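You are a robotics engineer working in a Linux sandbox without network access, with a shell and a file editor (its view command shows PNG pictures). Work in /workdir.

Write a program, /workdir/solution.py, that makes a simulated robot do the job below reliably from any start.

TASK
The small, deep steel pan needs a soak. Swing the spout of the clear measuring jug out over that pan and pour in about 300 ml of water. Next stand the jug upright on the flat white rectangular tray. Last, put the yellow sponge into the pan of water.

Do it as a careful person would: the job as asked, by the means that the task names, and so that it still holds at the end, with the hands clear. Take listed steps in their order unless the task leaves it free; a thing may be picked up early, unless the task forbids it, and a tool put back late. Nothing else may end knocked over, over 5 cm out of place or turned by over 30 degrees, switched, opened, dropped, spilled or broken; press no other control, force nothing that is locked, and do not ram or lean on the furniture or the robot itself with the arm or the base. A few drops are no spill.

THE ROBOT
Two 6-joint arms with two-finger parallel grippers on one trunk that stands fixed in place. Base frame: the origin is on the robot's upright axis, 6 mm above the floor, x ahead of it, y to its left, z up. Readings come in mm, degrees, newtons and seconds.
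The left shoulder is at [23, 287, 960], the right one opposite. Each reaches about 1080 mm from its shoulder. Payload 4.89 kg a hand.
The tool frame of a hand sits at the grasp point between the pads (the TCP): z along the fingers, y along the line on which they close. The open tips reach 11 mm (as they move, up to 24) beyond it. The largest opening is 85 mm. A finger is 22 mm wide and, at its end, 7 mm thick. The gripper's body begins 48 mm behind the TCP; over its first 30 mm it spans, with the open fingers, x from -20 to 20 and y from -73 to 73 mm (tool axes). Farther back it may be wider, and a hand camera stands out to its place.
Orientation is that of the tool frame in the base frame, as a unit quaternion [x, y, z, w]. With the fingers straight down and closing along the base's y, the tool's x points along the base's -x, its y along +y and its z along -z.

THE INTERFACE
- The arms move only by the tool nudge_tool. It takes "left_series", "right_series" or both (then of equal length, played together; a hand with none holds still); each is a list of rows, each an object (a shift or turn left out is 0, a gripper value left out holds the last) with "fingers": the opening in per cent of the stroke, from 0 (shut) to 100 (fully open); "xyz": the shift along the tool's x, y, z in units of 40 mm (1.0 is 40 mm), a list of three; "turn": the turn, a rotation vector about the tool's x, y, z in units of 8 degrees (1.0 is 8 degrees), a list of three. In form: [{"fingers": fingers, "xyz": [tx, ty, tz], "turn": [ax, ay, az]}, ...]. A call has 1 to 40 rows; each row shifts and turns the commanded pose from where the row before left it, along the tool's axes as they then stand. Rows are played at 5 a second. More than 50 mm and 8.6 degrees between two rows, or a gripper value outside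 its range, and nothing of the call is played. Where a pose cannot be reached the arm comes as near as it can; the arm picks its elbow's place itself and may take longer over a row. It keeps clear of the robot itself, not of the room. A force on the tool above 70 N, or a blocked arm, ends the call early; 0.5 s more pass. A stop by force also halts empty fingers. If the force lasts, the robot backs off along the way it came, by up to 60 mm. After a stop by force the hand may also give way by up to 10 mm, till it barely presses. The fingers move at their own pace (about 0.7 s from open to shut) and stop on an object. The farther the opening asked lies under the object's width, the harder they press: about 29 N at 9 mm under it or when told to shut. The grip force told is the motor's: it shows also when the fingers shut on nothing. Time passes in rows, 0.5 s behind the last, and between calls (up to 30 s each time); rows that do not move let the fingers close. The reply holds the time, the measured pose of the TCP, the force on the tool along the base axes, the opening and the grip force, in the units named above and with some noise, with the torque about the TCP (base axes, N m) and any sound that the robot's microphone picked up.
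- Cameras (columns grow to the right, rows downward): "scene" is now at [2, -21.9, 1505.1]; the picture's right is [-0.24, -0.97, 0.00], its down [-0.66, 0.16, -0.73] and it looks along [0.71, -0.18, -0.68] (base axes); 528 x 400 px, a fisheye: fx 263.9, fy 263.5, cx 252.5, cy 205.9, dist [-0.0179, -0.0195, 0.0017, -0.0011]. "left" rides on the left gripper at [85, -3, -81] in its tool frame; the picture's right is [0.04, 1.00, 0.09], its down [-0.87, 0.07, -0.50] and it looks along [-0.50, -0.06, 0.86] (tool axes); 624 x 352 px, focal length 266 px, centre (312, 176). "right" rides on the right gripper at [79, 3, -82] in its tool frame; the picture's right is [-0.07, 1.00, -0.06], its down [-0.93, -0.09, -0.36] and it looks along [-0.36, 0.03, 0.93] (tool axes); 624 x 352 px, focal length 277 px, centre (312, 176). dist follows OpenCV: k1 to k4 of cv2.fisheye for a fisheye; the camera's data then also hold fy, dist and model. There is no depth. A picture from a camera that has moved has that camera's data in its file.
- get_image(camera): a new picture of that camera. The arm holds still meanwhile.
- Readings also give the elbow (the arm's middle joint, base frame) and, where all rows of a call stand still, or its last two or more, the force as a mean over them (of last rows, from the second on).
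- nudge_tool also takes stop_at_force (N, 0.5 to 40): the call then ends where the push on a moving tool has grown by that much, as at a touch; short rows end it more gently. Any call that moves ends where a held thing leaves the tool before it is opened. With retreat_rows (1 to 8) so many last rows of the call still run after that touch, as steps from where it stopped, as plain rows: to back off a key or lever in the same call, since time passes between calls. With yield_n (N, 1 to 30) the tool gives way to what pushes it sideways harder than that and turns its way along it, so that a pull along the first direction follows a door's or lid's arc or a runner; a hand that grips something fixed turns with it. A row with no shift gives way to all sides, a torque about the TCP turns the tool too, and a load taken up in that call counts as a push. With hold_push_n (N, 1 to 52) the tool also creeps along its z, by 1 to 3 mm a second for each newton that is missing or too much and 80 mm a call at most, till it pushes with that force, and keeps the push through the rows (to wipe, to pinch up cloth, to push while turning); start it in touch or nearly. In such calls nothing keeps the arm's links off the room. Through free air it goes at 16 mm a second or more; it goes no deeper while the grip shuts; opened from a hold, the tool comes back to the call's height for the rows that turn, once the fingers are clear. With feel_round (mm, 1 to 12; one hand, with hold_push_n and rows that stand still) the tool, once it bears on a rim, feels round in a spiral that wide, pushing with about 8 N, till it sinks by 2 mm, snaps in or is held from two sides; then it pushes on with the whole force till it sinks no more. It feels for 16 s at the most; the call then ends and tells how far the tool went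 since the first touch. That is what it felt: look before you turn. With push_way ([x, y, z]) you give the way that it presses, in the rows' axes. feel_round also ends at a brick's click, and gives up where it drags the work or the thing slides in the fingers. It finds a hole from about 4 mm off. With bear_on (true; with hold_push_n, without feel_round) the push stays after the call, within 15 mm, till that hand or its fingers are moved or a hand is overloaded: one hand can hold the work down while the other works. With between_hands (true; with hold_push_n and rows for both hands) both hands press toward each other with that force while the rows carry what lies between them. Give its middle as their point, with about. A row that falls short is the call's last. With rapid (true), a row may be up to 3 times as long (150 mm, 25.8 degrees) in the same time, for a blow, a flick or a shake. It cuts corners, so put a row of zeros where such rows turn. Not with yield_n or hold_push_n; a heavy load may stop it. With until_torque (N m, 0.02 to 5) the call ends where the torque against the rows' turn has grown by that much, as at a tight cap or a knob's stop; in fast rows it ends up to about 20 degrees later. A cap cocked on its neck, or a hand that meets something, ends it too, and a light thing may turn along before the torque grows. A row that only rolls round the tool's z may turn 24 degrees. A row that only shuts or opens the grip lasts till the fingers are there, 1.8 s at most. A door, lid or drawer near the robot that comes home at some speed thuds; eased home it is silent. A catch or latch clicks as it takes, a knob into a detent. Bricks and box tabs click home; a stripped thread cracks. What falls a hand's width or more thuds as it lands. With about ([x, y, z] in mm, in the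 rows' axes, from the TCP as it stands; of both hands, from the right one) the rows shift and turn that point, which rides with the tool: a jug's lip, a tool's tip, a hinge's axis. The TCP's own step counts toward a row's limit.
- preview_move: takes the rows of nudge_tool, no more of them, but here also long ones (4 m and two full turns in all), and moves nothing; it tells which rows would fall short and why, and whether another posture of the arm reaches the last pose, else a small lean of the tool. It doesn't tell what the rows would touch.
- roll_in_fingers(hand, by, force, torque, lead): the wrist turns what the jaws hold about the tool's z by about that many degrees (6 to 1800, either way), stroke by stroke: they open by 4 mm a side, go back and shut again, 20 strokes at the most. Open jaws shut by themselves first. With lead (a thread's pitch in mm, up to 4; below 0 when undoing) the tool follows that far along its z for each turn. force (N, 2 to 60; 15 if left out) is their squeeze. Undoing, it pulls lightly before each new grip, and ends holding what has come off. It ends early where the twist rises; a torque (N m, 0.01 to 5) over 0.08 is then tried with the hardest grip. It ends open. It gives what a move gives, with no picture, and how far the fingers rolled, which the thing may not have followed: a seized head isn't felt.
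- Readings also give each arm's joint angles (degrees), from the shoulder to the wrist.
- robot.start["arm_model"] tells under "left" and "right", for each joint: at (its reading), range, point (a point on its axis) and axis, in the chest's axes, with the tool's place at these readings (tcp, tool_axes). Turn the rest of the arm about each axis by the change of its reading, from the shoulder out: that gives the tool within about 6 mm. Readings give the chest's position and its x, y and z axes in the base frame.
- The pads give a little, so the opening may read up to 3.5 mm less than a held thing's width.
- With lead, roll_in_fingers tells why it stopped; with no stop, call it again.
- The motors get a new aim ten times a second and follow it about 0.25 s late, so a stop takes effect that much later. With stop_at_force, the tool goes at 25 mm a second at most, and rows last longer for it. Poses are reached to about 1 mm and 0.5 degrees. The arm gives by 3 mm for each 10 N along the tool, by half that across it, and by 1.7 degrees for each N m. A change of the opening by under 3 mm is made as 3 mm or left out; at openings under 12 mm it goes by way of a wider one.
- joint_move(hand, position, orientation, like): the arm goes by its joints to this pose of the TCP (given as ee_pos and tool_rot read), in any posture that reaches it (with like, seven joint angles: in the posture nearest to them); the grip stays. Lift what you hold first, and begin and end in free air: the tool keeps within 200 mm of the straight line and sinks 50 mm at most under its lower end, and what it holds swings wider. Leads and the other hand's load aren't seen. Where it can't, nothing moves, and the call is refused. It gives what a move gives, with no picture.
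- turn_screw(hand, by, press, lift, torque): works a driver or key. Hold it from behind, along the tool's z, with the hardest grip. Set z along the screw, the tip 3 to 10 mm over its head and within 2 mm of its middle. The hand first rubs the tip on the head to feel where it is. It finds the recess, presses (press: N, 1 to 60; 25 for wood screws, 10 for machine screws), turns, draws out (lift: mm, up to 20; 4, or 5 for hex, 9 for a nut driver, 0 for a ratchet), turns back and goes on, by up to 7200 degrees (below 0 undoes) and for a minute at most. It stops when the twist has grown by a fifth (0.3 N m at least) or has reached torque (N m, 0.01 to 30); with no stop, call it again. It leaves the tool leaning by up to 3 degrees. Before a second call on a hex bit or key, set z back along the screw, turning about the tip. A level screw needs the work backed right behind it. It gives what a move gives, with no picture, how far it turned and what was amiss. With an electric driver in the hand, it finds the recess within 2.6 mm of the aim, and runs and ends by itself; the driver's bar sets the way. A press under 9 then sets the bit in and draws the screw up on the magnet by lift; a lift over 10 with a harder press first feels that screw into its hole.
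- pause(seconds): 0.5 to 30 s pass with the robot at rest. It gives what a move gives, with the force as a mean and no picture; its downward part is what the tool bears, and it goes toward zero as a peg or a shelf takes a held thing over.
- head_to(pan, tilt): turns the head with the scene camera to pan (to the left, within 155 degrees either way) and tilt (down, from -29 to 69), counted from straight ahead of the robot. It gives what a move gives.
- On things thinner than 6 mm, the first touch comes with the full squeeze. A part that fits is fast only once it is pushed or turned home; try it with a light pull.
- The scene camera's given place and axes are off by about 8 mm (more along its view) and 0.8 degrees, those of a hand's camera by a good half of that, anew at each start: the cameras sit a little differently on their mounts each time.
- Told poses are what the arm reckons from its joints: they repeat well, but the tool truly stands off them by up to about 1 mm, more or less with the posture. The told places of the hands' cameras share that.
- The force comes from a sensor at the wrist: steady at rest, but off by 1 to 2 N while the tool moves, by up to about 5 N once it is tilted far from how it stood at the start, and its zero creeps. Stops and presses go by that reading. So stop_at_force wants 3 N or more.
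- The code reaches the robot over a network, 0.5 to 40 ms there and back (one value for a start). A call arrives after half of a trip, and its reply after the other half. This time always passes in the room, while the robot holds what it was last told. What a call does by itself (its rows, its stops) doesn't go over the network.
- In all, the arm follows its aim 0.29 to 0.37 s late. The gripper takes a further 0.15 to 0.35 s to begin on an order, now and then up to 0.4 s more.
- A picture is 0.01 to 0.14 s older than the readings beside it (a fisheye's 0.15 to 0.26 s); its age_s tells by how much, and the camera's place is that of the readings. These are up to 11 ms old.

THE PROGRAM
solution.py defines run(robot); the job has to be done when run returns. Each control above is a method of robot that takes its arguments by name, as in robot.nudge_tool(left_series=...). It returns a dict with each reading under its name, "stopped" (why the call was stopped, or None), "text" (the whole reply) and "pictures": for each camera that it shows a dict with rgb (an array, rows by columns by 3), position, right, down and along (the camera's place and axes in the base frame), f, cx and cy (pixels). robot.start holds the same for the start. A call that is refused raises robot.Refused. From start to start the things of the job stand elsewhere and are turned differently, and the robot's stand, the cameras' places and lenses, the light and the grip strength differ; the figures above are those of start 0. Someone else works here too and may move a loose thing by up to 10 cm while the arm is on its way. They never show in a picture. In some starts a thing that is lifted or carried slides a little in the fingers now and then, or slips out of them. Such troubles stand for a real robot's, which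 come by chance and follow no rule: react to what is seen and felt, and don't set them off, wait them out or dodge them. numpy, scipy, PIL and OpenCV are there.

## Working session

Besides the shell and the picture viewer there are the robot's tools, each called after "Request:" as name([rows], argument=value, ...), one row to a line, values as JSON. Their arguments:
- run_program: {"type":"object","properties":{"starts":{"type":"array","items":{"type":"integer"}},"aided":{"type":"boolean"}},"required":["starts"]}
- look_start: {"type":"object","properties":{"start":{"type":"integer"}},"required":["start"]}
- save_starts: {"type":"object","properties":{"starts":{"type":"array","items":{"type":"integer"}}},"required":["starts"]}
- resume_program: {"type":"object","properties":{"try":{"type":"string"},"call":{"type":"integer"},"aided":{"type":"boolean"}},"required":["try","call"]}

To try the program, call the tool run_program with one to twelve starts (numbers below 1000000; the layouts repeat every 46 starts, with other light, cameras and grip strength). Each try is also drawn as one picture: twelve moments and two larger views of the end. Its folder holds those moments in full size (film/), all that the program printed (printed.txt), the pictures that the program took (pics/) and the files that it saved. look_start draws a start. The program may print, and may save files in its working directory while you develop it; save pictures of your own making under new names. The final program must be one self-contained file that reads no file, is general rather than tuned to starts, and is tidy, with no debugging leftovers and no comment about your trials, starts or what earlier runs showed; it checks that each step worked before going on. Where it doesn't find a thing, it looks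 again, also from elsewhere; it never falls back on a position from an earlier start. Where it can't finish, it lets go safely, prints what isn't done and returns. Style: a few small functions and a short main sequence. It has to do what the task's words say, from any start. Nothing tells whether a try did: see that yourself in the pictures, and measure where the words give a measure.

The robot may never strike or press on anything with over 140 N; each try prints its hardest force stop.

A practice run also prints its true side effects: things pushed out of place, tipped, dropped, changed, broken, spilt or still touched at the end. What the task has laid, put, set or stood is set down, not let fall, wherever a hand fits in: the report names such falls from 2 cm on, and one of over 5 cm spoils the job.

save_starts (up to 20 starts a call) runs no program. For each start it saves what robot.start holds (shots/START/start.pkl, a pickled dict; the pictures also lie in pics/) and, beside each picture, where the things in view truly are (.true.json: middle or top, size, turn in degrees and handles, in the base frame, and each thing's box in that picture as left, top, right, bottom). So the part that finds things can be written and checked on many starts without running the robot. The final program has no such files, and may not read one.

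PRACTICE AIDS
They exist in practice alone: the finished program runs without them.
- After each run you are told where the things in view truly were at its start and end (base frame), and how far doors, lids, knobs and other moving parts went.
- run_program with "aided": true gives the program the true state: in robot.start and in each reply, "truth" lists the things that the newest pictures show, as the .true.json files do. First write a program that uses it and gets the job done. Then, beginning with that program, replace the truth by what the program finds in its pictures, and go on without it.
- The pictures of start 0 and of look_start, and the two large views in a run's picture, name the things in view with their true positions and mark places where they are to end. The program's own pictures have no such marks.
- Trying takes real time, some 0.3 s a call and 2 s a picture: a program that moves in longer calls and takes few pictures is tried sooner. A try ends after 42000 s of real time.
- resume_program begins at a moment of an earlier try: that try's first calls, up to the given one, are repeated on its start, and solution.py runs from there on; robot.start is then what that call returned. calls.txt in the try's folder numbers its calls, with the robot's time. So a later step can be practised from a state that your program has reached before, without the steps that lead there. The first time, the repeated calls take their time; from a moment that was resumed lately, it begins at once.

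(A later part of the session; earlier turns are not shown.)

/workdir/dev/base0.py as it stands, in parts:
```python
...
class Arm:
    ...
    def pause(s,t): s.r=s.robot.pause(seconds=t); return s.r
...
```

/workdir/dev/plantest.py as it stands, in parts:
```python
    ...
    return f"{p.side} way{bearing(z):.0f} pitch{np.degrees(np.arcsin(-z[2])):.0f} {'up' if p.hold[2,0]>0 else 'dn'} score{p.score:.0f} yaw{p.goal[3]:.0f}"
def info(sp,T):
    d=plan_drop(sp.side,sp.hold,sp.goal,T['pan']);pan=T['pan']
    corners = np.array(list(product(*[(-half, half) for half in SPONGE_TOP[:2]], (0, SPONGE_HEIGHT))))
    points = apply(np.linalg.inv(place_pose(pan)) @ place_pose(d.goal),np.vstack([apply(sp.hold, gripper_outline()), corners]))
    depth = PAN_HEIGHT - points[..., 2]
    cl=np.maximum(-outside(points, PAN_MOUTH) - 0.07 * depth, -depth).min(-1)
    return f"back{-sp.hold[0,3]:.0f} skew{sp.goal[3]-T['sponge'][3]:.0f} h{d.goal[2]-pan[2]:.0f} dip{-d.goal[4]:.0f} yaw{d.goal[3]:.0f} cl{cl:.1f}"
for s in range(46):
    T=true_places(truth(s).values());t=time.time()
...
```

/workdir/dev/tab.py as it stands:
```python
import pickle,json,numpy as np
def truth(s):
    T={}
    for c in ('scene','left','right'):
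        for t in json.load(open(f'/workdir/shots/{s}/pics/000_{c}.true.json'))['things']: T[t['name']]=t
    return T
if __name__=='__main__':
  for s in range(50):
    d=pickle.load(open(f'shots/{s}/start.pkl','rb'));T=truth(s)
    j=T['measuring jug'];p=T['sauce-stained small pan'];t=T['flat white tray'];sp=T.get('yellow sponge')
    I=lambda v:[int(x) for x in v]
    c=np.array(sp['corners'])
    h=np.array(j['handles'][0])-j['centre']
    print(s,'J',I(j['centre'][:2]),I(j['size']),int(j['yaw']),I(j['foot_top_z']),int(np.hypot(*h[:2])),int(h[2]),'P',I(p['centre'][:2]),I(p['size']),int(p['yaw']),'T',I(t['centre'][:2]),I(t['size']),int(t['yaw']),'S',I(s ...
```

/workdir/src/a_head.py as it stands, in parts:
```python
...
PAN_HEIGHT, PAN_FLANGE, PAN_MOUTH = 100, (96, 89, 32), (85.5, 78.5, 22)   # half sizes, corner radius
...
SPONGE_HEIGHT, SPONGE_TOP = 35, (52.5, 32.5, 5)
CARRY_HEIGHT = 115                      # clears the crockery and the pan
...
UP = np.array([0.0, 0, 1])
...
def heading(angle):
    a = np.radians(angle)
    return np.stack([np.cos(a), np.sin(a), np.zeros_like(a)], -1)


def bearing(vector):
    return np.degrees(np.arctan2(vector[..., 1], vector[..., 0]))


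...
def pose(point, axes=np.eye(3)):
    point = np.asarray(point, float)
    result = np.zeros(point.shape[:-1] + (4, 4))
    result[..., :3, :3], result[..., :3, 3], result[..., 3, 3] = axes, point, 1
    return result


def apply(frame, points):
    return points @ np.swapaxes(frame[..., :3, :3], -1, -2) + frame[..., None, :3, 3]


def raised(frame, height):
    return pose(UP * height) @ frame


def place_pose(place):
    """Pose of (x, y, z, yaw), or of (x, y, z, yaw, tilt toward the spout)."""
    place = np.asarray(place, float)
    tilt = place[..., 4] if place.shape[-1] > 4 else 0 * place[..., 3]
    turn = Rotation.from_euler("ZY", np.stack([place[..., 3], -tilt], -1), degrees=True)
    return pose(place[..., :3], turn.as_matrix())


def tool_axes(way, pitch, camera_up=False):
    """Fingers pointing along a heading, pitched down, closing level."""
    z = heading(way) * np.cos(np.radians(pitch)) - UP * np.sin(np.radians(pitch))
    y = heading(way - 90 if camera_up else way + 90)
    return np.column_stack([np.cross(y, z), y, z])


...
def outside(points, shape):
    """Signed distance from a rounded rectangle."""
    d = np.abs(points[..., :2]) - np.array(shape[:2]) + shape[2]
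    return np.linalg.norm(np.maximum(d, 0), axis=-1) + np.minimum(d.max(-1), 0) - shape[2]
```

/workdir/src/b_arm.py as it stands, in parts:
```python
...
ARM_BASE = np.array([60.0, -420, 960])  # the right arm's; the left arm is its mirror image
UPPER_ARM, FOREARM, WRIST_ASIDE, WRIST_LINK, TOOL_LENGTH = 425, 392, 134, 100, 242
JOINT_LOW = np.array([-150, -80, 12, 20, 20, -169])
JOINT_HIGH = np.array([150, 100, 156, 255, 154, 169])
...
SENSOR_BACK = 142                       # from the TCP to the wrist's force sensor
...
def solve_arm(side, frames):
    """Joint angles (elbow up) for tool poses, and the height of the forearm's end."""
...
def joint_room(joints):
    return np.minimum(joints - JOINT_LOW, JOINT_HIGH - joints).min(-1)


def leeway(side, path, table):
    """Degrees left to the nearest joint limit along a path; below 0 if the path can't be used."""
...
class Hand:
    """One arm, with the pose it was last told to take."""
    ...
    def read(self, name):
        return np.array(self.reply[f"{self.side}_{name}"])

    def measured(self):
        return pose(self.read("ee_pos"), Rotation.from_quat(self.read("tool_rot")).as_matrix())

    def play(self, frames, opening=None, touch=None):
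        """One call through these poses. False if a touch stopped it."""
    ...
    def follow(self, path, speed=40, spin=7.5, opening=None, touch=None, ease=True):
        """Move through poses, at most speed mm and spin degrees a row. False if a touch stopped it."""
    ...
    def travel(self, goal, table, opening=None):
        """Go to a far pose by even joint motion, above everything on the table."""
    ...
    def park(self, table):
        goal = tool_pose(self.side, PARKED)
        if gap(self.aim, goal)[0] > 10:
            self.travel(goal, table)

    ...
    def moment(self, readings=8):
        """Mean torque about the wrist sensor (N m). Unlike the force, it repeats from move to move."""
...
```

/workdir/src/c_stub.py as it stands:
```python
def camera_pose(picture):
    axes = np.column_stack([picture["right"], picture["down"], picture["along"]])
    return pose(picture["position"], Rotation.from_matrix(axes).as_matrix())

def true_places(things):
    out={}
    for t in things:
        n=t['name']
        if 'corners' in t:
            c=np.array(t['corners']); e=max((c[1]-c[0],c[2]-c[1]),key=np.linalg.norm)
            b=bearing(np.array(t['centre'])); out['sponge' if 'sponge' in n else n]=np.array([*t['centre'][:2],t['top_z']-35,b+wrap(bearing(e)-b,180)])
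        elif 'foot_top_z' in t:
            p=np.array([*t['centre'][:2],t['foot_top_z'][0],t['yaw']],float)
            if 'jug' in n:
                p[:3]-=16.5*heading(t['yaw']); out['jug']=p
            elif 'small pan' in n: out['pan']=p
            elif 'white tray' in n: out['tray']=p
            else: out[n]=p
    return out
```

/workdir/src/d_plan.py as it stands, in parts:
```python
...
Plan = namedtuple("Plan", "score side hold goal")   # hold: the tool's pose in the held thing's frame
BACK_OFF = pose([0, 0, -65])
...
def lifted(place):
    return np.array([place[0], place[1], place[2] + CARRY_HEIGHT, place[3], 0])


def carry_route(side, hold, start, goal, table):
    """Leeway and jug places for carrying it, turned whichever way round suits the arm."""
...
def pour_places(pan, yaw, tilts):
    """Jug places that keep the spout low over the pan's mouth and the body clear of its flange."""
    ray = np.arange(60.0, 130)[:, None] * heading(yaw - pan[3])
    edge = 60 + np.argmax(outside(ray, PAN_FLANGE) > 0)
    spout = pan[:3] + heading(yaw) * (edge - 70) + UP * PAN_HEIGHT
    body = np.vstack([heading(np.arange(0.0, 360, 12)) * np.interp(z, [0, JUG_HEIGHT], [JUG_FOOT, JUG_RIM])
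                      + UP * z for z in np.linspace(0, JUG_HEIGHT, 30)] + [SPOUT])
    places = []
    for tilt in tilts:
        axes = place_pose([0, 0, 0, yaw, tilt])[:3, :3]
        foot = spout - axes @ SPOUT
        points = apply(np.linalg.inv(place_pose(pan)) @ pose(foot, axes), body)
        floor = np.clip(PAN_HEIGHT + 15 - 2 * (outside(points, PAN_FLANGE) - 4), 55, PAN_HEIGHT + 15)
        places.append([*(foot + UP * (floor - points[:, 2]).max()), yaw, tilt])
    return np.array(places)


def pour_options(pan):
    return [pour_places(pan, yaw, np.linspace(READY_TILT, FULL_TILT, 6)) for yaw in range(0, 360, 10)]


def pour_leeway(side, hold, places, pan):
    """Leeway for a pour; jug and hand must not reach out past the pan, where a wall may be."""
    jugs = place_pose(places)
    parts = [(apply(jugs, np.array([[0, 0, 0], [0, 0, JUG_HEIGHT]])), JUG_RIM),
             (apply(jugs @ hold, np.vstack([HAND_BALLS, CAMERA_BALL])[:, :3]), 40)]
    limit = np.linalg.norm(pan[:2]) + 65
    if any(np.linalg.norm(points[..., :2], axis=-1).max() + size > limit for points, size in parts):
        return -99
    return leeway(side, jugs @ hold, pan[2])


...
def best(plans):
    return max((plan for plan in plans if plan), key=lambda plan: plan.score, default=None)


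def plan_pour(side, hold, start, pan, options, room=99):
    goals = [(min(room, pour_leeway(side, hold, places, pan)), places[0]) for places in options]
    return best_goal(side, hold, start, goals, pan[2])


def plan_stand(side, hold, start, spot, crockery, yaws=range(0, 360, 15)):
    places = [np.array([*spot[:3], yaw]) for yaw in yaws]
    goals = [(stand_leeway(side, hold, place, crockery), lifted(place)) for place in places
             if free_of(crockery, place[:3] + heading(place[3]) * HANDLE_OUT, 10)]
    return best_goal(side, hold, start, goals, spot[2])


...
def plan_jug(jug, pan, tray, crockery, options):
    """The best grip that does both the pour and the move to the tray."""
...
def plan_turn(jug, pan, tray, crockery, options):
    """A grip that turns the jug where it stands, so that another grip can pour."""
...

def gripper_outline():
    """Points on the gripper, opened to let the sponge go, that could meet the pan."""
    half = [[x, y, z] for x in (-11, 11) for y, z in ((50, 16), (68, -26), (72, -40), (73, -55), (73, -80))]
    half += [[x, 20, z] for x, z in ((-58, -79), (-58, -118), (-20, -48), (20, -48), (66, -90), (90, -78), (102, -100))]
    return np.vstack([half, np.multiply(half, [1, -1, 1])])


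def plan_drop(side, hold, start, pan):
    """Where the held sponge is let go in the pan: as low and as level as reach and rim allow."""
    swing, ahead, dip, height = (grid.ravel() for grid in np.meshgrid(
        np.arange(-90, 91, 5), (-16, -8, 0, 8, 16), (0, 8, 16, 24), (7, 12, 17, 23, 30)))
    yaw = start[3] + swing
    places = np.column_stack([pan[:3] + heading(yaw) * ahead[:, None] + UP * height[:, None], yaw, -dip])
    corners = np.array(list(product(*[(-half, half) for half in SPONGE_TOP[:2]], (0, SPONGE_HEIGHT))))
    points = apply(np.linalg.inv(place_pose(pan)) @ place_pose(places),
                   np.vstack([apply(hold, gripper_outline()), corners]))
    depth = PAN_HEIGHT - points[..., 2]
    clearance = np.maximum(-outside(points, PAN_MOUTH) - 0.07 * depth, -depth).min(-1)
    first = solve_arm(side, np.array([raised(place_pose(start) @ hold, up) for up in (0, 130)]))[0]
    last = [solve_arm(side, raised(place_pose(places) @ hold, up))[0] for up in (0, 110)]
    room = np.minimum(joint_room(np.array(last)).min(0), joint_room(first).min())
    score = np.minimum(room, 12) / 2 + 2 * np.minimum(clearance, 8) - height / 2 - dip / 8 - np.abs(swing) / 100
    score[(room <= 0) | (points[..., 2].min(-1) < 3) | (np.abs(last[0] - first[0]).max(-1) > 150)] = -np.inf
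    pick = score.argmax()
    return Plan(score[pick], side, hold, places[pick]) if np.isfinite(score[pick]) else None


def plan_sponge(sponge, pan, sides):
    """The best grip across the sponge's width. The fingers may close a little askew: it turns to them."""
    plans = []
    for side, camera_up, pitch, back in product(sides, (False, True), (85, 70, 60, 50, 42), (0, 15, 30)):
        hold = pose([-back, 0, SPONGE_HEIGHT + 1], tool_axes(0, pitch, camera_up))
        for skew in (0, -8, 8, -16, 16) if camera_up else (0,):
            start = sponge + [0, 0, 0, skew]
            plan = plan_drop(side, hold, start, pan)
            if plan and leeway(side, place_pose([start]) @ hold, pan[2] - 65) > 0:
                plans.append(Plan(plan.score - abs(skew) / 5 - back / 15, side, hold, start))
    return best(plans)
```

View /workdir/pics/a.png

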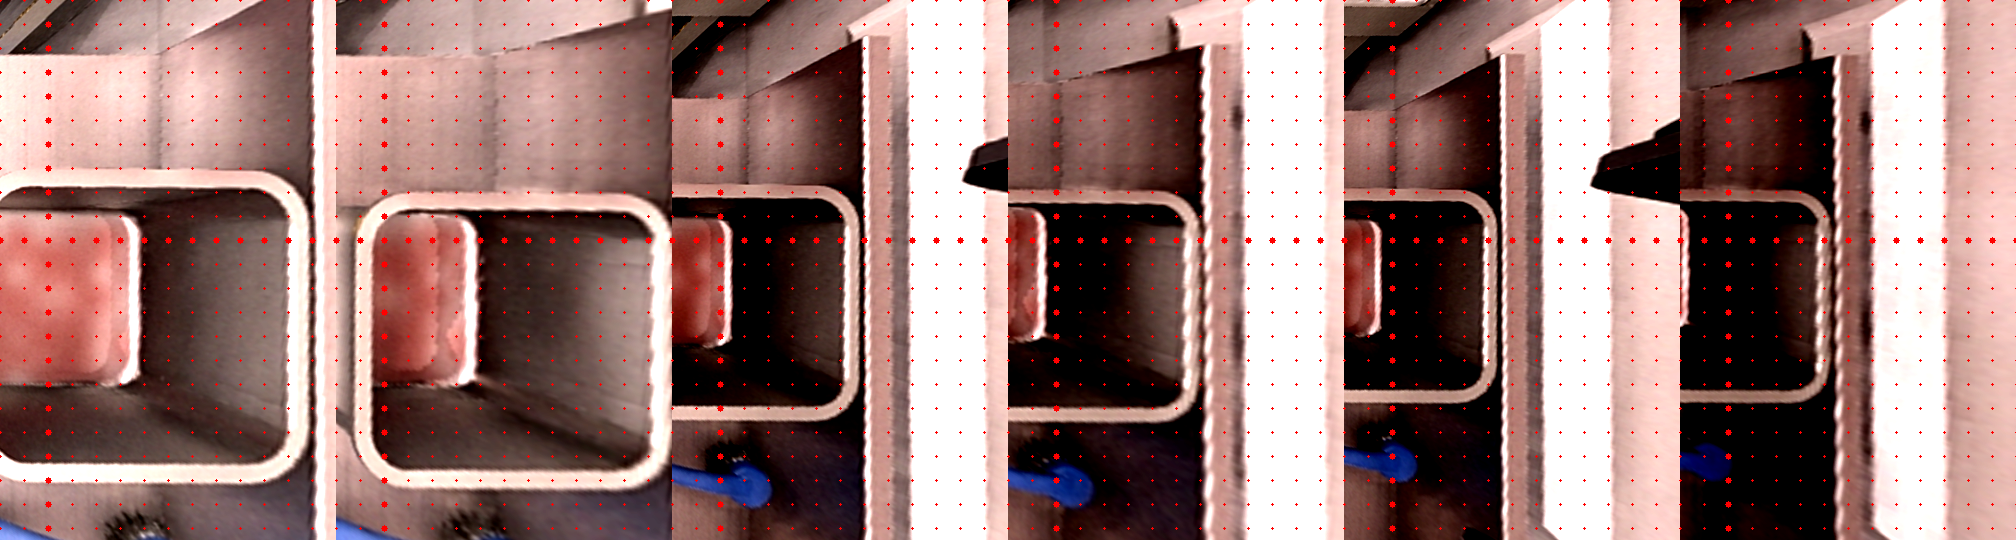

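```bash
cd /workdir; python3 - <<'E'
s=open('src/d_plan.py').read()
a=s.index("    ray = np.arange"); b=s.index("    body = np.vstack")
s=s[:a]+'''    ray = pan[:3] - 22 * heading(bearing(pan)) + np.arange(60.0)[:, None] * heading(yaw)
    well_inside = outside(apply(np.linalg.inv(place_pose(pan)), ray), PAN_MOUTH) < -50
    spout = ray[well_inside][-1] + UP * PAN_HEIGHT
'''+s[b:]
s=s.replace("np.linalg.norm(pan[:2]) + 65","np.linalg.norm(pan[:2]) + 70")
a=s.index("def plan_drop")
s=s[:a]+'''def plan_drop(side, hold, start, pan):
    """Where the held sponge is let go in the pan: as low and as level as reach and rim allow."""
    swing, ahead, tilt, spare = (grid.ravel() for grid in np.meshgrid(
        np.arange(-60, 61, 5), (-24, -16, -8, 0, 8), np.arange(0, 43, 6), (4, 10, 16)))
    yaw, height = start[3] + swing, spare + SPONGE_TOP[0] * np.sin(np.radians(tilt))
    places = np.column_stack([pan[:3] + heading(yaw) * ahead[:, None] + UP * height[:, None], yaw, tilt])
    frames = place_pose(places)
    corners = np.array(list(product(*[(-half, half) for half in SPONGE_TOP[:2]], (0, SPONGE_HEIGHT))))
    points = apply(np.linalg.inv(place_pose(pan)) @ frames, np.vstack([apply(hold, gripper_outline()), corners]))
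    depth = PAN_HEIGHT - points[..., 2]
    clearance = np.maximum(-outside(points, PAN_MOUTH) - 0.07 * depth, -depth).min(-1)
    first = solve_arm(side, np.array([raised(place_pose(start) @ hold, up) for up in (0, 130)]))[0]
    last = np.array([solve_arm(side, raised(frames @ hold, up))[0] for up in (0, 105)])
    room = np.minimum(joint_room(last).min(0), joint_room(first).min())
    score = np.minimum(room, 12) / 2 + 2 * np.minimum(clearance, 8) - height / 2 - spare / 4 - np.abs(swing) / 100
    score[(room <= 0) | (np.abs(last[0] - first[0]).max(-1) > 150)] = -np.inf
    pick = score.argmax()
    return Plan(score[pick], side, hold, places[pick]) if np.isfinite(score[pick]) else None


def plan_sponge(sponge, pan, sides):
    """The best grip across the sponge's width. The fingers may close a little askew: it turns to them."""
    plans = []
    for side, camera_up, pitch, ahead in product(sides, (False, True), (95, 85, 75, 65), (-20, 0, 20, 35)):
        hold = pose([ahead, 0, SPONGE_HEIGHT], tool_axes(0, pitch, camera_up))
        for skew in (0, -8, 8, -16, 16) if camera_up else (0,):
            start = sponge + [0, 0, 0, skew]
            if leeway(side, place_pose([start]) @ hold, pan[2] - 30) > 0:
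                plan = plan_drop(side, hold, start, pan)
                plans.append(plan and Plan(plan.score - abs(skew) / 5 - abs(ahead) / 15, side, hold, start))
    return best(plans)


'''
open('src/d_plan.py','w').write(s)
s=open('src/b_arm.py').read()
s=s.replace("[-150, -80, 12,","[-150, -80, 10,")
open('src/b_arm.py','w').write(s)
E
cd dev; python3 plantest.py
```

```text
0 65 right way-90 pitch38 dn score19 yaw110  | S right way0 pitch65 up score-28 yaw5 back-20 skew8 h25 dip-24 yaw-0 cl-5.9 1.8
1 113 left way-90 pitch38 dn score7 yaw100  | S left way0 pitch65 up score10 yaw13 back-20 skew8 h4 dip-0 yaw13 cl8.7 1.2
2 -49 NONE right way90 pitch38 up score8 yaw300 | S left way0 pitch65 up score3 yaw-12 back-20 skew-16 h15 dip-12 yaw-37 cl8.8 2.0
3 -4 right way-90 pitch46 dn score18 yaw90  | S left way0 pitch85 dn score19 yaw5 back-0 skew0 h4 dip-0 yaw-5 cl8.9 2.1
4 -122 left way90 pitch38 dn score25 yaw260  | S left way0 pitch65 up score9 yaw8 back-20 skew8 h9 dip-6 yaw3 cl8.4 1.5
5 163 left way90 pitch46 dn score20 yaw260  | S left way0 pitch65 up score2 yaw11 back-20 skew8 h9 dip-6 yaw1 cl5.4 1.2
6 -22 left way90 pitch46 dn score20 yaw320  | S left way-180 pitch85 up score19 yaw41 back-0 skew0 h4 dip-0 yaw11 cl8.9 1.0
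7 55 right way-90 pitch38 dn score17 yaw120  | S left way0 pitch65 up score8 yaw6 back-35 skew8 h9 dip-6 yaw1 cl10.2 1.6
8 -89 left way90 pitch38 dn score25 yaw270  | S left way0 pitch75 up score16 yaw20 back-0 skew16 h4 dip-0 yaw20 cl9.2 1.1
9 -30 right way-90 pitch38 dn score9 yaw110  | S right way0 pitch65 up score-22 yaw-4 back-35 skew0 h30 dip-30 yaw-4 cl-2.2 2.2
10 79 right way-90 pitch38 dn score22 yaw110  | S left way0 pitch65 up score10 yaw10 back-20 skew8 h9 dip-6 yaw15 cl8.4 1.5
11 -17 right way-90 pitch46 dn score8 yaw90  | S left way0 pitch75 up score15 yaw10 back-0 skew8 h4 dip-0 yaw-0 cl9.3 1.3
12 -11 left way-90 pitch38 dn score6 yaw100  | S left way0 pitch65 up score14 yaw21 back-20 skew16 h4 dip-0 yaw21 cl8.6 1.0
13 -164 right way-90 pitch46 up score14 yaw60  | S right way-180 pitch85 up score19 yaw-41 back-0 skew0 h4 dip-0 yaw-76 cl8.2 1.9
14 16 right way-90 pitch38 dn score10 yaw110  | S left way0 pitch85 up score-14 yaw9 back-35 skew8 h45 dip-42 yaw4 cl6.0 1.7
15 -7 NONE left way-90 pitch38 up score19 yaw20 | S left way0 pitch85 dn score18 yaw4 back-0 skew0 h4 dip-0 yaw-21 cl8.9 2.1
16 -145 left way90 pitch38 dn score11 yaw240  | S right way0 pitch65 up score3 yaw-4 back-20 skew0 h15 dip-12 yaw-14 cl6.1 1.9
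17 -134 left way90 pitch38 dn score24 yaw260  | S left way0 pitch65 up score8 yaw9 back-20 skew8 h9 dip-6 yaw-1 cl9.3 1.6
18 43 right way-90 pitch38 dn score13 yaw100  | S right way0 pitch65 up score-1 yaw-7 back-35 skew0 h20 dip-18 yaw-2 cl5.9 2.6
19 98 right way-90 pitch46 dn score11 yaw100  | S right way0 pitch75 up score19 yaw-7 back-0 skew0 h4 dip-0 yaw-12 cl8.6 2.3
20 -75 NONE right way90 pitch46 dn score21 yaw220 | S left way0 pitch65 up score14 yaw21 back-20 skew16 h4 dip-0 yaw21 cl8.7 2.1
21 -123 left way90 pitch38 dn score25 yaw250  | S left way0 pitch75 up score-9 yaw7 back-35 skew8 h30 dip-30 yaw2 cl4.8 1.6
22 175 left way90 pitch38 dn score19 yaw250  | S left way0 pitch65 up score-6 yaw9 back-20 skew8 h20 dip-18 yaw4 cl2.8 1.7
23 170 left way90 pitch38 dn score19 yaw240  | S right way0 pitch65 up score10 yaw2 back-0 skew8 h4 dip-0 yaw-38 cl6.7 1.3
24 -4 right way-90 pitch46 dn score13 yaw110  | S left way0 pitch65 up score-6 yaw3 back-35 skew8 h25 dip-24 yaw-2 cl5.2 1.5
25 141 left way90 pitch46 dn score21 yaw250  | S right way0 pitch65 up score5 yaw4 back-0 skew8 h4 dip-0 yaw-36 cl4.1 1.7
26 153 left way90 pitch46 dn score23 yaw260  | S left way0 pitch85 dn score18 yaw4 back20 skew0 h4 dip-0 yaw4 cl8.5 1.4
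27 9 left way-90 pitch38 dn score2 yaw100  | S left way0 pitch65 up score1 yaw12 back-35 skew8 h20 dip-18 yaw7 cl7.9 1.3
28 -129 left way90 pitch38 dn score25 yaw250  | S left way0 pitch65 up score3 yaw7 back-35 skew8 h15 dip-12 yaw-3 cl7.4 1.7
29 -141 left way90 pitch38 dn score24 yaw260  | S left way0 pitch65 up score13 yaw21 back-20 skew16 h4 dip-0 yaw11 cl8.6 1.1
30 169 left way90 pitch38 dn score20 yaw250  | S left way0 pitch65 up score4 yaw8 back-35 skew8 h15 dip-12 yaw-2 cl7.4 1.2
31 -28 NONE right way90 pitch38 up score3 yaw20 | S left way0 pitch65 up score9 yaw10 back-20 skew8 h9 dip-6 yaw10 cl9.0 1.9
32 -163 left way90 pitch38 dn score24 yaw250  | S right way0 pitch65 up score15 yaw-2 back-0 skew0 h4 dip-0 yaw-52 cl6.2 2.0
33 129 left way-90 pitch38 dn score7 yaw90  | S left way0 pitch65 up score-15 yaw5 back-35 skew8 h36 dip-30 yaw5 cl4.2 1.2
34 -56 right way-90 pitch46 dn score8 yaw90  | S left way0 pitch75 up score16 yaw9 back-0 skew8 h4 dip-0 yaw-1 cl8.4 1.9
35 -31 right way-90 pitch38 dn score9 yaw110  | S left way0 pitch85 up score-14 yaw6 back-20 skew8 h47 dip-36 yaw-4 cl8.5 1.6
36 142 left way90 pitch38 dn score16 yaw250  | S left way0 pitch65 up score-3 yaw10 back-35 skew8 h20 dip-18 yaw15 cl4.8 1.4
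37 156 right way-90 pitch46 dn score24 yaw90  | S right way0 pitch65 up score14 yaw4 back-20 skew8 h4 dip-0 yaw-6 cl9.7 1.9
38 -12 right way-90 pitch46 dn score16 yaw110  | S left way0 pitch65 up score-3 yaw2 back-35 skew8 h20 dip-18 yaw-3 cl5.5 2.1
39 169 left way90 pitch46 dn score23 yaw260  | S left way0 pitch65 up score7 yaw23 back-0 skew16 h4 dip-0 yaw18 cl3.8 1.2
40 107 left way-90 pitch38 dn score9 yaw140  | S left way-180 pitch85 up score19 yaw42 back-0 skew0 h4 dip-0 yaw17 cl9.6 1.3
41 81 left way-90 pitch38 dn score5 yaw100  | S left way0 pitch65 up score-8 yaw10 back-35 skew8 h25 dip-24 yaw10 cl4.4 1.0
42 82 NONE right way-90 pitch46 dn score22 yaw180 | S left way0 pitch85 up score-21 yaw5 back-35 skew8 h45 dip-42 yaw-0 cl3.7 2.4
43 77 right way-90 pitch38 dn score21 yaw120  | S left way0 pitch65 up score14 yaw22 back-20 skew16 h4 dip-0 yaw17 cl10.0 1.2
44 126 right way-90 pitch38 dn score11 yaw120  | S left way0 pitch65 up score3 yaw-3 back-35 skew0 h20 dip-18 yaw2 cl8.5 2.5
45 -162 left way90 pitch38 dn score19 yaw250  | S left way0 pitch75 up score-2 yaw7 back-35 skew0 h30 dip-30 yaw2 cl9.2 1.4
```

```bash
cd /workdir; python3 - <<'E'
s=open('src/d_plan.py').read()
a=s.index("def gripper_outline")
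s=s[:a]+'''def pan_clearance(frames, hold, pan):
    """Room between the pan and the sponge at these poses, or the gripper once it has opened."""
    half = [[x, y, z] for x in (-11, 11) for y, z in ((50, 16), (68, -26), (72, -40), (73, -55), (73, -80))]
    half += [[x, 20, z] for x, z in ((-58, -79), (-58, -118), (-20, -48), (20, -48), (90, -78), (102, -100))]
    gripper = apply(hold, np.vstack([half, np.multiply(half, [1, -1, 1])]))
    corners = list(product(*[(-size, size) for size in SPONGE_TOP[:2]], (0, SPONGE_HEIGHT)))
    points = apply(np.linalg.inv(place_pose(pan)) @ frames, np.vstack([gripper, corners]))
    depth = PAN_HEIGHT - points[..., 2]
    return np.maximum(-outside(points, PAN_MOUTH) - 0.07 * depth, -depth).min(-1)


def plan_dip(side, hold, start, pan):
    """The held sponge's poses from the rim down into the pan, as low and level as the reach allows."""
    swing, ahead, tilt, spare = (grid.ravel() for grid in np.meshgrid(
        np.arange(-60, 61, 5), (-12, -6, 0, 8, 16), np.arange(0, 49, 6), (5, 11, 17)))
    yaw = start[3] + swing
    near_edge = pan[:2] + heading(yaw)[:, :2] * (ahead - SPONGE_TOP[0])[:, None]
    over = np.column_stack([near_edge, pan[2] + PAN_HEIGHT + 14 + 0 * spare, yaw, tilt * 1.3 + 3])
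    down = np.column_stack([near_edge, pan[2] + spare, yaw, tilt])
    frames = np.array([place_pose(places) for places in np.linspace(over, down, 4)]) @ pose([SPONGE_TOP[0], 0, 0])
    first = solve_arm(side, np.array([raised(place_pose(start) @ hold, up) for up in (0, CARRY_HEIGHT)]))[0]
    last = solve_arm(side, frames @ hold)[0]
    room = np.minimum(joint_room(last).min(0), joint_room(first).min())
    score = (np.minimum(room, 10) / 2 + 2 * np.minimum(pan_clearance(frames[-1], hold, pan), 8)
             - (frames[-1, :, 2, 3] - pan[2]) / 2 - spare / 4 - np.abs(swing) / 100)
    score[(room <= 0) | (np.abs(last[0] - first[1]).max(-1) > 150)] = -np.inf
    pick = score.argmax()
    return Plan(score[pick], side, hold, frames[:, pick]) if np.isfinite(score[pick]) else None


def plan_sponge(sponge, pan, sides):
    """The best grip across the sponge's width. The fingers may close a little askew: it turns to them."""
    plans = []
    for side, camera_up, pitch, ahead in product(sides, (False, True), (85, 75, 65, 55), (0, 20, 35)):
        hold = pose([ahead, 0, SPONGE_HEIGHT], tool_axes(0, pitch, camera_up))
        for skew in (0, -8, 8, -16, 16) if camera_up else (0,):
            start = sponge + [0, 0, 0, skew]
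            if leeway(side, place_pose([start]) @ hold, pan[2] - 30) > 0:
                plan = plan_dip(side, hold, start, pan)
                plans.append(plan and Plan(plan.score - abs(skew) / 5 - ahead / 15, side, hold, start))
    return best(plans)


'''
open('src/d_plan.py','w').write(s)
s=open('dev/plantest.py').read()
a=s.index("def info");b=s.index("for s in range(46)")
s=s[:a]+'''def info(sp,T):
    d=plan_dip(sp.side,sp.hold,sp.goal,T['pan']);pan=T['pan'];F=d.goal[-1]
    return f"ahead{sp.hold[0,3]:.0f} skew{sp.goal[3]-T['sponge'][3]:.0f} h{F[2,3]-pan[2]:.0f} tilt{np.degrees(np.arcsin(F[2,0])):.0f} yaw{bearing(F[:3,0]):.0f} cl{pan_clearance(F,sp.hold,pan):.1f}"
'''+s[b:]
open('dev/plantest.py','w').write(s)
E
cd dev; python3 plantest.py | cut -d'|' -f2 | cat -n | grep -e 'score-' -e NONE
```

```text
     1	 S right way0 pitch65 up score-8 yaw5 ahead35 skew8 h26 tilt24 yaw-5 cl4.7 2.6
    10	 S right way0 pitch65 up score-3 yaw-4 ahead35 skew0 h26 tilt24 yaw-4 cl6.2 3.2
    15	 S left way0 pitch85 up score-8 yaw9 ahead35 skew8 h36 tilt36 yaw9 cl5.9 2.5
    22	 S left way0 pitch75 up score-2 yaw7 ahead35 skew8 h26 tilt24 yaw2 cl7.0 2.5
    34	 S left way0 pitch75 up score-7 yaw5 ahead35 skew8 h31 tilt30 yaw5 cl6.2 1.6
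    36	 S left way0 pitch65 up score-5 yaw6 ahead35 skew8 h26 tilt24 yaw6 cl6.2 2.2
    43	 S left way0 pitch65 up score-5 yaw5 ahead35 skew8 h26 tilt24 yaw5 cl6.2 3.1
```

```bash
cd /workdir; cat > dev/p4.py <<'E'
import pickle
LOG=[]
class Spy:
    def __init__(s,robot):
        s.r=robot; s.start=robot.start; s.Refused=robot.Refused; s.T=true_places(robot.start['truth']); s.raw={t['name']:t for t in robot.start['truth']}; s.n=0; s.last=robot.start
    def __getattr__(s,name):
        def call(**kw):
            x=getattr(s.r,name)(**kw); s.n+=1
            if 'clock' in x: s.last=x
            extra=[l for l in x['text'].split('\n') if not l.startswith(('left_','right_','chest','head','clock','left joints','right joints','taken','stops so'))]
            if extra: print('  NOTE',s.n,extra)
            for k,v in true_places(x.get('truth',[])).items():
                if k in s.T and np.linalg.norm(v[:2]-s.T[k][:2])>3 and k not in s.held: print('  MOVED',s.n,k,s.T[k].round(),v.round())
                s.T[k]=v
            s.raw.update({t['name']:t for t in x.get('truth',[])})
            return x
        return call
    held=()
def look_pose(hand,target,dist,table,way=None):
    base=ARM_BASE*[1,-1 if hand.side=='left' else 1,1]
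    way=bearing(target-base) if way is None else way
    for pitch in range(100,40,-5):
        R=tool_axes(way,pitch); cam=pose([0,0,0],R)@hand.mount
        ray=cam[:3,:3]@np.array([0,-0.12,1]); ray/=np.linalg.norm(ray)
        goal=pose(target-ray*dist-cam[:3,3],R)
        if leeway(hand.side,goal[None],table)>6: return goal
def run(robot):
    robot=Spy(robot); T=robot.T
    H={s:Hand(robot,s) for s in('left','right')}
    def snap(tag,cam):
        x=dict(robot.get_image(camera=cam)); x['tool']={s:h.measured() for s,h in H.items()}; x['T']=dict(T); x['raw']=dict(robot.raw); x['width']={s:float(h.read('gripper_width')) for s,h in H.items()}; LOG.append((tag,x))
    table=T['pan'][2]
    def use(side):
        for s,h in H.items():
            if s!=side: h.park(table)
        return H[side]
    def look(h,tag,target,dist,way=None):
        h.travel(look_pose(h,target,dist,table,way),table,85); snap(tag,h.side)
    def crock(): return [np.array([*T['pan'][:2],115])]+[np.array([*v[:2],65]) for k,v in T.items() if 'mug' in k or 'bowl' in k]
    def held(h,hold,tag):
        snap(tag,h.side); t=robot.raw['measuring jug']; J=h.measured()@np.linalg.inv(hold)
        d=np.linalg.inv(J)@[*t['centre'],1]; e=np.linalg.inv(J)@[*t['handles'][0],1]
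        print(tag,robot.n,'t',h.reply['clock'],'w',h.read('gripper_width'),h.read('finger_force'),'centre off',(d[:3]-[16.5,0,72.5]).round(),'handle off',(e[:3]-[96.5,0,80]).round(),'tilt',t['tilt'])
    def take(plan):
        h=use(plan.side)
        for i in range(3):
            jug=T['jug'].copy(); grip=place_pose(jug)@plan.hold
            h.travel(raised(grip@BACK_OFF,CARRY_HEIGHT),table,28); snap('hover',h.side)
            if np.linalg.norm(jug[:2]-T['jug'][:2])>4: continue
            out=pose(heading(jug[3])*2)
            h.follow([out@grip@BACK_OFF],25); snap('pre',h.side)
            if np.linalg.norm(jug[:2]-T['jug'][:2])>4: h.follow([raised(h.aim,CARRY_HEIGHT)]); continue
            break
        tare=h.moment()
        h.follow([out@grip],5,touch=6); snap('in',h.side)
        h.play([grip]*2,16); h.grip(0); robot.held=('jug',); held(h,plan.hold,'shut')
        h.follow([raised(grip,15)],4); held(h,plan.hold,'lift')
        m=h.moment()-tare
        lever=apply(plan.hold,np.array([[0,0,-SENSOR_BACK]]))[0]
        g=m@heading(jug[3])/lever[1]/9.81e-6
        print('mass',round(g),'com',round(lever[0]+m@heading(jug[3]+90)/g/9.81e-6,1))
        h.follow([raised(grip,CARRY_HEIGHT)],20); held(h,plan.hold,'up')
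        return h,lifted(jug),g
    def carry(h,hold,a,b):
        h.follow(place_pose(carry_route(h.side,hold,a,b,table)[1])@hold,22,5)
    def stand(h,hold,goal,z):
        grip=place_pose([*goal[:2],z,goal[3]])@hold
        h.follow([raised(grip,14)],20); held(h,hold,'low')
        h.follow([raised(grip,-6)],1.2,touch=4); print('stood at',(h.aim[2,3]-grip[2,3]).round(1),h.read('wrist_force'))
        held(h,hold,'down'); h.grip(26); snap('open',h.side); robot.held=()
        h.follow([h.aim@BACK_OFF],10); snap('back',h.side); h.follow([raised(h.aim,CARRY_HEIGHT)])
    try:
        for h in H.values(): h.park(table)
        robot.head_to(pan=float(bearing(T['tray'])),tilt=40); snap('scene','scene')
        near=min(H,key=lambda s:np.linalg.norm(T['jug'][:2]-ARM_BASE[:2]*[1,-1 if s=='left' else 1]))
        look(H[near],'jugtop',T['jug'][:3]+UP*100+np.random.normal(0,10,3)*[1,1,0],300)
        for i in range(3):
            o=pour_options(T['pan']); plan=plan_jug(T['jug'],T['pan'],T['tray'],crock(),o)
            if plan: break
            p=plan_turn(T['jug'],T['pan'],T['tray'],crock(),o); print('turn',p.side,p.goal.round(),'up' if p.hold[2,0]>0 else 'dn')
            h,a,g=take(p); carry(h,p.hold,a,p.goal); stand(h,p.hold,p.goal,table)
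        print('pour',plan.side,plan.goal.round(),'up' if plan.hold[2,0]>0 else 'dn')
        h=use(plan.side); hold=plan.hold
        look(h,'pan',T['pan'][:3]+UP*80,350)
        look(h,'jugtop',T['jug'][:3]+UP*100,300)
        h,a,g=take(plan)
        snap('scene2','scene')
        plan=plan_pour(h.side,hold,a,T['pan'],pour_options(T['pan']))
        carry(h,hold,a,plan.goal); held(h,hold,'ready'); snap('scene3','scene')
        lever=apply(hold,np.array([[0,0,-SENSOR_BACK]]))[0]; yaw=plan.goal[3]
        W=lambda:h.moment(10)@heading(yaw)/lever[1]/9.81e-6
        w0=W()
        end=float(np.clip(71-(g-590)/14,55,78))
        P=lambda a,b:place_pose(pour_places(T['pan'],yaw,np.linspace(a,b,12)))@hold
        h.follow(P(25,end-27),15,2.5); h.follow(P(end-27,end),10,0.7,ease=False); robot.pause(seconds=2); held(h,hold,'tilted')
        h.follow(P(end,25),15,3); w1=W(); held(h,hold,'after')
        print('RESULT mass',round(g),'end',round(end,1),'poured',round(w0-w1),'left',round(g-w0+w1))
        p=plan_stand(h.side,hold,plan.goal,T['tray'],crock())
        carry(h,hold,plan.goal,p.goal); held(h,hold,'overtray'); snap('scene4','scene'); stand(h,hold,p.goal,table)
        look(h,'jugtop2',T['jug'][:3]+UP*100,300)
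        p=plan_sponge(T['sponge'],T['pan'],H); h=use(p.side)
        look(h,'pan2',T['pan'][:3]+UP*80,350); look(h,'sponge',T['sponge'][:3]+UP*35,320)
        p=plan_sponge(T['sponge'],T['pan'],[h.side]); grip=place_pose(p.goal)@p.hold
        print('sponge',p.side,p.hold[:3,3],p.hold[:3,2].round(2),p.goal[3]-T['sponge'][3])
        h.travel(raised(grip,CARRY_HEIGHT+40),table); h.follow([raised(grip,50)],25); snap('spre',h.side)
        h.follow([grip],5,touch=5); robot.held=('sponge',)
        for o in (62,56,50,44): print('sponge grip',o,h.grip(o),h.read('finger_force'))
        snap('sshut',h.side)
        h.follow([raised(grip,CARRY_HEIGHT+10)],20); snap('sup',h.side); print('w',h.read('gripper_width'),h.read('finger_force'),(np.linalg.inv(h.measured()@np.linalg.inv(p.hold))@[*robot.raw['yellow sponge']['centre'],1]).round())
        d=plan_dip(h.side,p.hold,p.goal,T['pan']); F=d.goal@p.hold
        h.follow([F[0]],25,5); snap('sover',h.side); snap('scene5','scene'); h.follow(F[1:],5,touch=5); snap('sdown',h.side); print(robot.raw['yellow sponge'])
        h.grip(74); snap('sopen',h.side); print(robot.raw['yellow sponge']); h.follow(F[::-1][1:],12)
        look(h,'pan3',T['pan'][:3]+UP*80,350); print(robot.raw['yellow sponge'],table); h.park(table)
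    finally: pickle.dump(LOG,open('log.pkl','wb'))
E
cat src/a_head.py src/b_arm.py src/c_stub.py src/d_plan.py dev/p4.py > solution.py
```

```text
(no output)
```

Request:
run_program(starts=[22,0,20], aided=true)

```text
start 22: the program ran to its end; ended at 175 s after 110 calls; force stops 0; side effects: none; picture: runs/007_start22/film.png
truly, at the start (base frame, mm): measuring jug middle [648.0, -156.0, 945.0], turned 175.0 degrees; sauce-stained small pan middle [996.0, 51.0, 922.0], turned 0.0 degrees; flat white tray middle [580.0, 100.0, 878.0], turned 4.0 degrees; yellow sponge middle [797.0, 183.0, 890.0]
truly, at the end (base frame, mm): measuring jug middle [582.0, 84.0, 949.0], turned -108.0 degrees; sauce-stained small pan middle [996.0, 51.0, 922.0], turned 0.0 degrees; flat white tray middle [580.0, 100.0, 878.0], turned 4.0 degrees; yellow sponge middle [988.0, 52.0, 894.0]
.0 w 10.1 32.8 centre off [ 1.  4. -4.] handle off [ 0.  6. -1.] tilt 28
RESULT mass 570 end 72.4 poured 327 left 243
overtray 72 t 107.9 w 10.1 32.5 centre off [ 0.  4. -4.] handle off [-0.  6. -1.] tilt 3
low 75 t 110.4 w 10.1 33.0 centre off [-1.  4. -4.] handle off [-0.  6. -1.] tilt 3
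  NOTE 76 ["stopped in row 7 (left hand): the force on the tool changed by as much as was asked; the commanded pose now lies on the row's line, as far along as the tool got"]
stood at 9.7 [-1.3  0.1 -0.4]
down 77 t 112.3 w 10.1 32.4 centre off [ 0.  3. -4.] handle off [ 0.  6. -1.] tilt 2
sponge left [20.  0. 35.] [ 0.57  0.   -0.82] 8.0
  NOTE 92 ['the left forearm leant on something, up to 75 N', 'hardest press of base, trunk or arm so far: 75 N', 'stopped in row 11 (left hand): the arm was blocked (forearm on something outside); the commanded pose is now the measured one']
  NOTE 93 ['the left forearm leant on something, up to 9 N', 'hardest press of base, trunk or arm so far: 75 N']
sponge grip 62 62.8 1.0
  NOTE 94 ['the left forearm leant on something, up to 5 N', 'hardest press of base, trunk or arm so far: 75 N']
sponge grip 56 56.5 2.2
  NOTE 95 ['hardest press of base, trunk or arm so far: 75 N']
sponge grip 50 50.4 3.2
  NOTE 96 ['hardest press of base, trunk or arm so far: 75 N']
sponge grip 44 43.7 3.5
  NOTE 98 ['hardest press of base, trunk or arm so far: 75 N']
w 43.3 2.6 [ 1.  2. -6.  1.]
  NOTE 100 ['hardest press of base, trunk or arm so far: 75 N']
  NOTE 103 ['hardest press of base, trunk or arm so far: 75 N', "stopped in row 23 (left hand): the force on the tool changed by as much as was asked; the commanded pose now lies on the row's line, as far along as the tool got"]
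{'name': 'yellow sponge', 'centre': [990.0, 52.0, 894.0], 'corners': [[1046.0, 78.0, 893.0], [943.0, 92.0, 882.0], [933.0, 27.0, 897.0], [1037.0, 12.0, 880.0]], 'top_z': 914.0}
  NOTE 105 ['hardest press of base, trunk or arm so far: 75 N']
{'name': 'yellow sponge', 'centre': [988.0, 52.0, 894.0], 'corners': [[1045.0, 77.0, 892.0], [940.0, 92.0, 896.0], [931.0, 27.0, 896.0], [1036.0, 12.0, 896.0]], 'top_z': 911.0}
  NOTE 107 ['hardest press of base, trunk or arm so far: 75 N']
  NOTE 108 ['hardest press of base, trunk or arm so far: 75 N']
{'name': 'yellow sponge', 'centre': [988.0, 52.0, 894.0], 'corners': [[1045.0, 77.0, 892.0], [940.0, 92.0, 896.0], [931.0, 27.0, 896.0], [1036.0, 12.0, 896.0]], 'top_z': 911.0} 872.0
  NOTE 110 ['hardest press of base, trunk or arm so far: 75 N']

start 0: the program ran to its end; ended at 170 s after 109 calls; force stops 0; side effects: none; picture: runs/007_start0/film.png
truly, at the start (base frame, mm): measuring jug middle [642.0, -290.0, 947.0], turned 65.0 degrees; sauce-stained small pan middle [1012.0, -32.0, 924.0], turned -57.0 degrees; flat white tray middle [598.0, -14.0, 880.0], turned 178.0 degrees; yellow sponge middle [839.0, 99.0, 892.0]
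truly, at the end (base frame, mm): measuring jug middle [597.0, 1.0, 951.0], turned 105.0 degrees; sauce-stained small pan middle [1015.0, -28.0, 924.0], turned -59.0 degrees; flat white tray middle [598.0, -14.0, 880.0], turned 178.0 degrees; yellow sponge middle [839.0, 99.0, 892.0]
8.5 centre off [ 0. -1. -8.] handle off [ 0. -6. -5.] tilt 68
after 69 t 96.9 w 10.0 28.8 centre off [  0.  -4. -12.] handle off [ 0. -6. -9.] tilt 28
RESULT mass 671 end 65.2 poured 301 left 370
overtray 71 t 101.7 w 10.0 29.1 centre off [  0.  -3. -12.] handle off [-0. -7. -8.] tilt 4
low 74 t 104.3 w 10.0 29.1 centre off [ -1.  -3. -11.] handle off [-0. -6. -9.] tilt 2
  NOTE 75 ["stopped in row 7 (right hand): the force on the tool changed by as much as was asked; the commanded pose now lies on the row's line, as far along as the tool got"]
stood at 13.2 [-0.4 -1.2  1.3]
down 76 t 106.2 w 10.0 28.8 centre off [ -1.  -4. -10.] handle off [-1. -6. -8.] tilt 0
sponge right [35.  0. 35.] [ 0.57  0.   -0.82] 8.0
  NOTE 91 ['the right forearm leant on something, up to 81 N', 'hardest press of base, trunk or arm so far: 80 N', 'stopped in row 11 (right hand): the arm was blocked (forearm on something outside); the commanded pose is now the measured one']
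  NOTE 92 ['hardest press of base, trunk or arm so far: 80 N']
sponge grip 62 62.4 0.0
  NOTE 93 ['hardest press of base, trunk or arm so far: 80 N']
sponge grip 56 56.4 0.0
  NOTE 94 ['hardest press of base, trunk or arm so far: 80 N']
sponge grip 50 50.4 0.0
  NOTE 95 ['hardest press of base, trunk or arm so far: 80 N']
sponge grip 44 44.4 0.1
  NOTE 97 ['hardest press of base, trunk or arm so far: 80 N']
w 44.4 0.1 [  -0.   -1. -107.    1.]
  NOTE 99 ['hardest press of base, trunk or arm so far: 80 N']
  NOTE 102 ['hardest press of base, trunk or arm so far: 80 N', "stopped in row 22 (right hand): the force on the tool changed by as much as was asked; the commanded pose now lies on the row's line, as far along as the tool got"]
{'name': 'yellow sponge', 'centre': [839.0, 99.0, 892.0], 'corners': [[890.0, 64.0, 894.0], [894.0, 129.0, 890.0], [788.0, 135.0, 894.0], [785.0, 70.0, 894.0]], 'top_z': 909.0}
  NOTE 104 ['hardest press of base, trunk or arm so far: 80 N']
{'name': 'yellow sponge', 'centre': [839.0, 99.0, 892.0], 'corners': [[890.0, 64.0, 894.0], [894.0, 129.0, 890.0], [788.0, 135.0, 894.0], [785.0, 70.0, 894.0]], 'top_z': 909.0}
  NOTE 106 ['hardest press of base, trunk or arm so far: 80 N']
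  NOTE 107 ['hardest press of base, trunk or arm so far: 80 N']
{'name': 'yellow sponge', 'centre': [839.0, 99.0, 892.0], 'corners': [[890.0, 64.0, 894.0], [894.0, 129.0, 890.0], [788.0, 135.0, 894.0], [785.0, 70.0, 894.0]], 'top_z': 909.0} 874.0
  NOTE 109 ['hardest press of base, trunk or arm so far: 80 N']

start 20: the program ran to its end; ended at 223 s after 149 calls; force stops 0; side effects: none; picture: runs/007_start20/film.png
truly, at the start (base frame, mm): measuring jug middle [613.0, -290.0, 958.0], turned -75.0 degrees; sauce-stained small pan middle [958.0, 199.0, 936.0], turned -49.0 degrees; flat white tray middle [569.0, 102.0, 892.0], turned -165.0 degrees; yellow sponge middle [773.0, 224.0, 903.0]
truly, at the end (base frame, mm): measuring jug middle [572.0, 90.0, 962.0], turned -93.0 degrees; sauce-stained small pan middle [958.0, 199.0, 936.0], turned -49.0 degrees; flat white tray middle [569.0, 102.0, 892.0], turned -165.0 degrees; yellow sponge middle [958.0, 201.0, 907.0]
.9 centre off [ 1.  8. -5.] handle off [ 1.  6. -2.] tilt 2
  MOVED 43 dirty crew mug [ 649. -739.  886. -154.] [ 691. -597.  886. -102.]
pour left [ 936.   56. 1023.  270.   25.] dn
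  MOVED 49 dirty crew mug [ 691. -597.  886. -102.] [ 664. -480.  886. -157.]
  MOVED 51 dirty crew mug [ 664. -480.  886. -157.] [ 691. -597.  886. -102.]
  MOVED 63 dirty crew mug [ 691. -597.  886. -102.] [ 649. -739.  886. -154.]
  MOVED 65 jug [ 618. -280.  886. -146.] [ 622. -280.  886. -145.]
shut 67 t 93.1 w 9.9 32.4 centre off [-1.  2. -3.] handle off [-1.  4. -1.] tilt 0
lift 69 t 95.2 w 9.9 32.2 centre off [-0.  2. -5.] handle off [-1.  3. -1.] tilt 3
mass 574 com 2.1
  MOVED 78 dirty crew mug [ 649. -739.  886. -154.] [ 691. -597.  886. -102.]
up 79 t 105.8 w 9.9 32.7 centre off [-0.  2. -5.] handle off [-1.  4. -1.] tilt 3
ready 82 t 112.0 w 9.9 32.4 centre off [-1.  2. -4.] handle off [-1.  4. -0.] tilt 28
tilted 97 t 133.7 w 9.9 32.6 centre off [-0.  2. -4.] handle off [-0.  4. -0.] tilt 75
after 109 t 150.8 w 9.9 32.9 centre off [-0.  3. -3.] handle off [-0.  4. -1.] tilt 28
RESULT mass 574 end 72.1 poured 345 left 229
overtray 111 t 155.5 w 9.9 32.1 centre off [-1.  3. -4.] handle off [-1.  4. -1.] tilt 3
low 114 t 158.0 w 9.9 32.5 centre off [-0.  2. -4.] handle off [-0.  4. -1.] tilt 3
  NOTE 115 ["stopped in row 9 (left hand): the force on the tool changed by as much as was asked; the commanded pose now lies on the row's line, as far along as the tool got"]
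stood at 8.1 [-0.7 -0.2 -4.1]
down 116 t 160.4 w 9.9 32.2 centre off [-0.  2. -4.] handle off [-0.  4. -1.] tilt 2
sponge left [20.  0. 35.] [ 0.42  0.   -0.91] 8.0
sponge grip 62 63.3 3.4
sponge grip 56 55.2 6.3
sponge grip 50 51.6 7.3
sponge grip 44 46.5 8.5
w 45.6 6.3 [ 2.  2. 13.  1.]
  NOTE 142 ["stopped in row 23 (left hand): the force on the tool changed by as much as was asked; the commanded pose now lies on the row's line, as far along as the tool got"]
{'name': 'yellow sponge', 'centre': [959.0, 200.0, 908.0], 'corners': [[1013.0, 176.0, 896.0], [1005.0, 240.0, 895.0], [903.0, 226.0, 910.0], [911.0, 160.0, 909.0]], 'top_z': 925.0}
{'name': 'yellow sponge', 'centre': [958.0, 201.0, 907.0], 'corners': [[1015.0, 176.0, 910.0], [1005.0, 241.0, 905.0], [901.0, 226.0, 910.0], [910.0, 160.0, 910.0]], 'top_z': 924.0}
{'name': 'yellow sponge', 'centre': [958.0, 201.0, 907.0], 'corners': [[1015.0, 176.0, 910.0], [1005.0, 241.0, 905.0], [901.0, 226.0, 910.0], [910.0, 160.0, 910.0]], 'top_z': 924.0} 886.0
```

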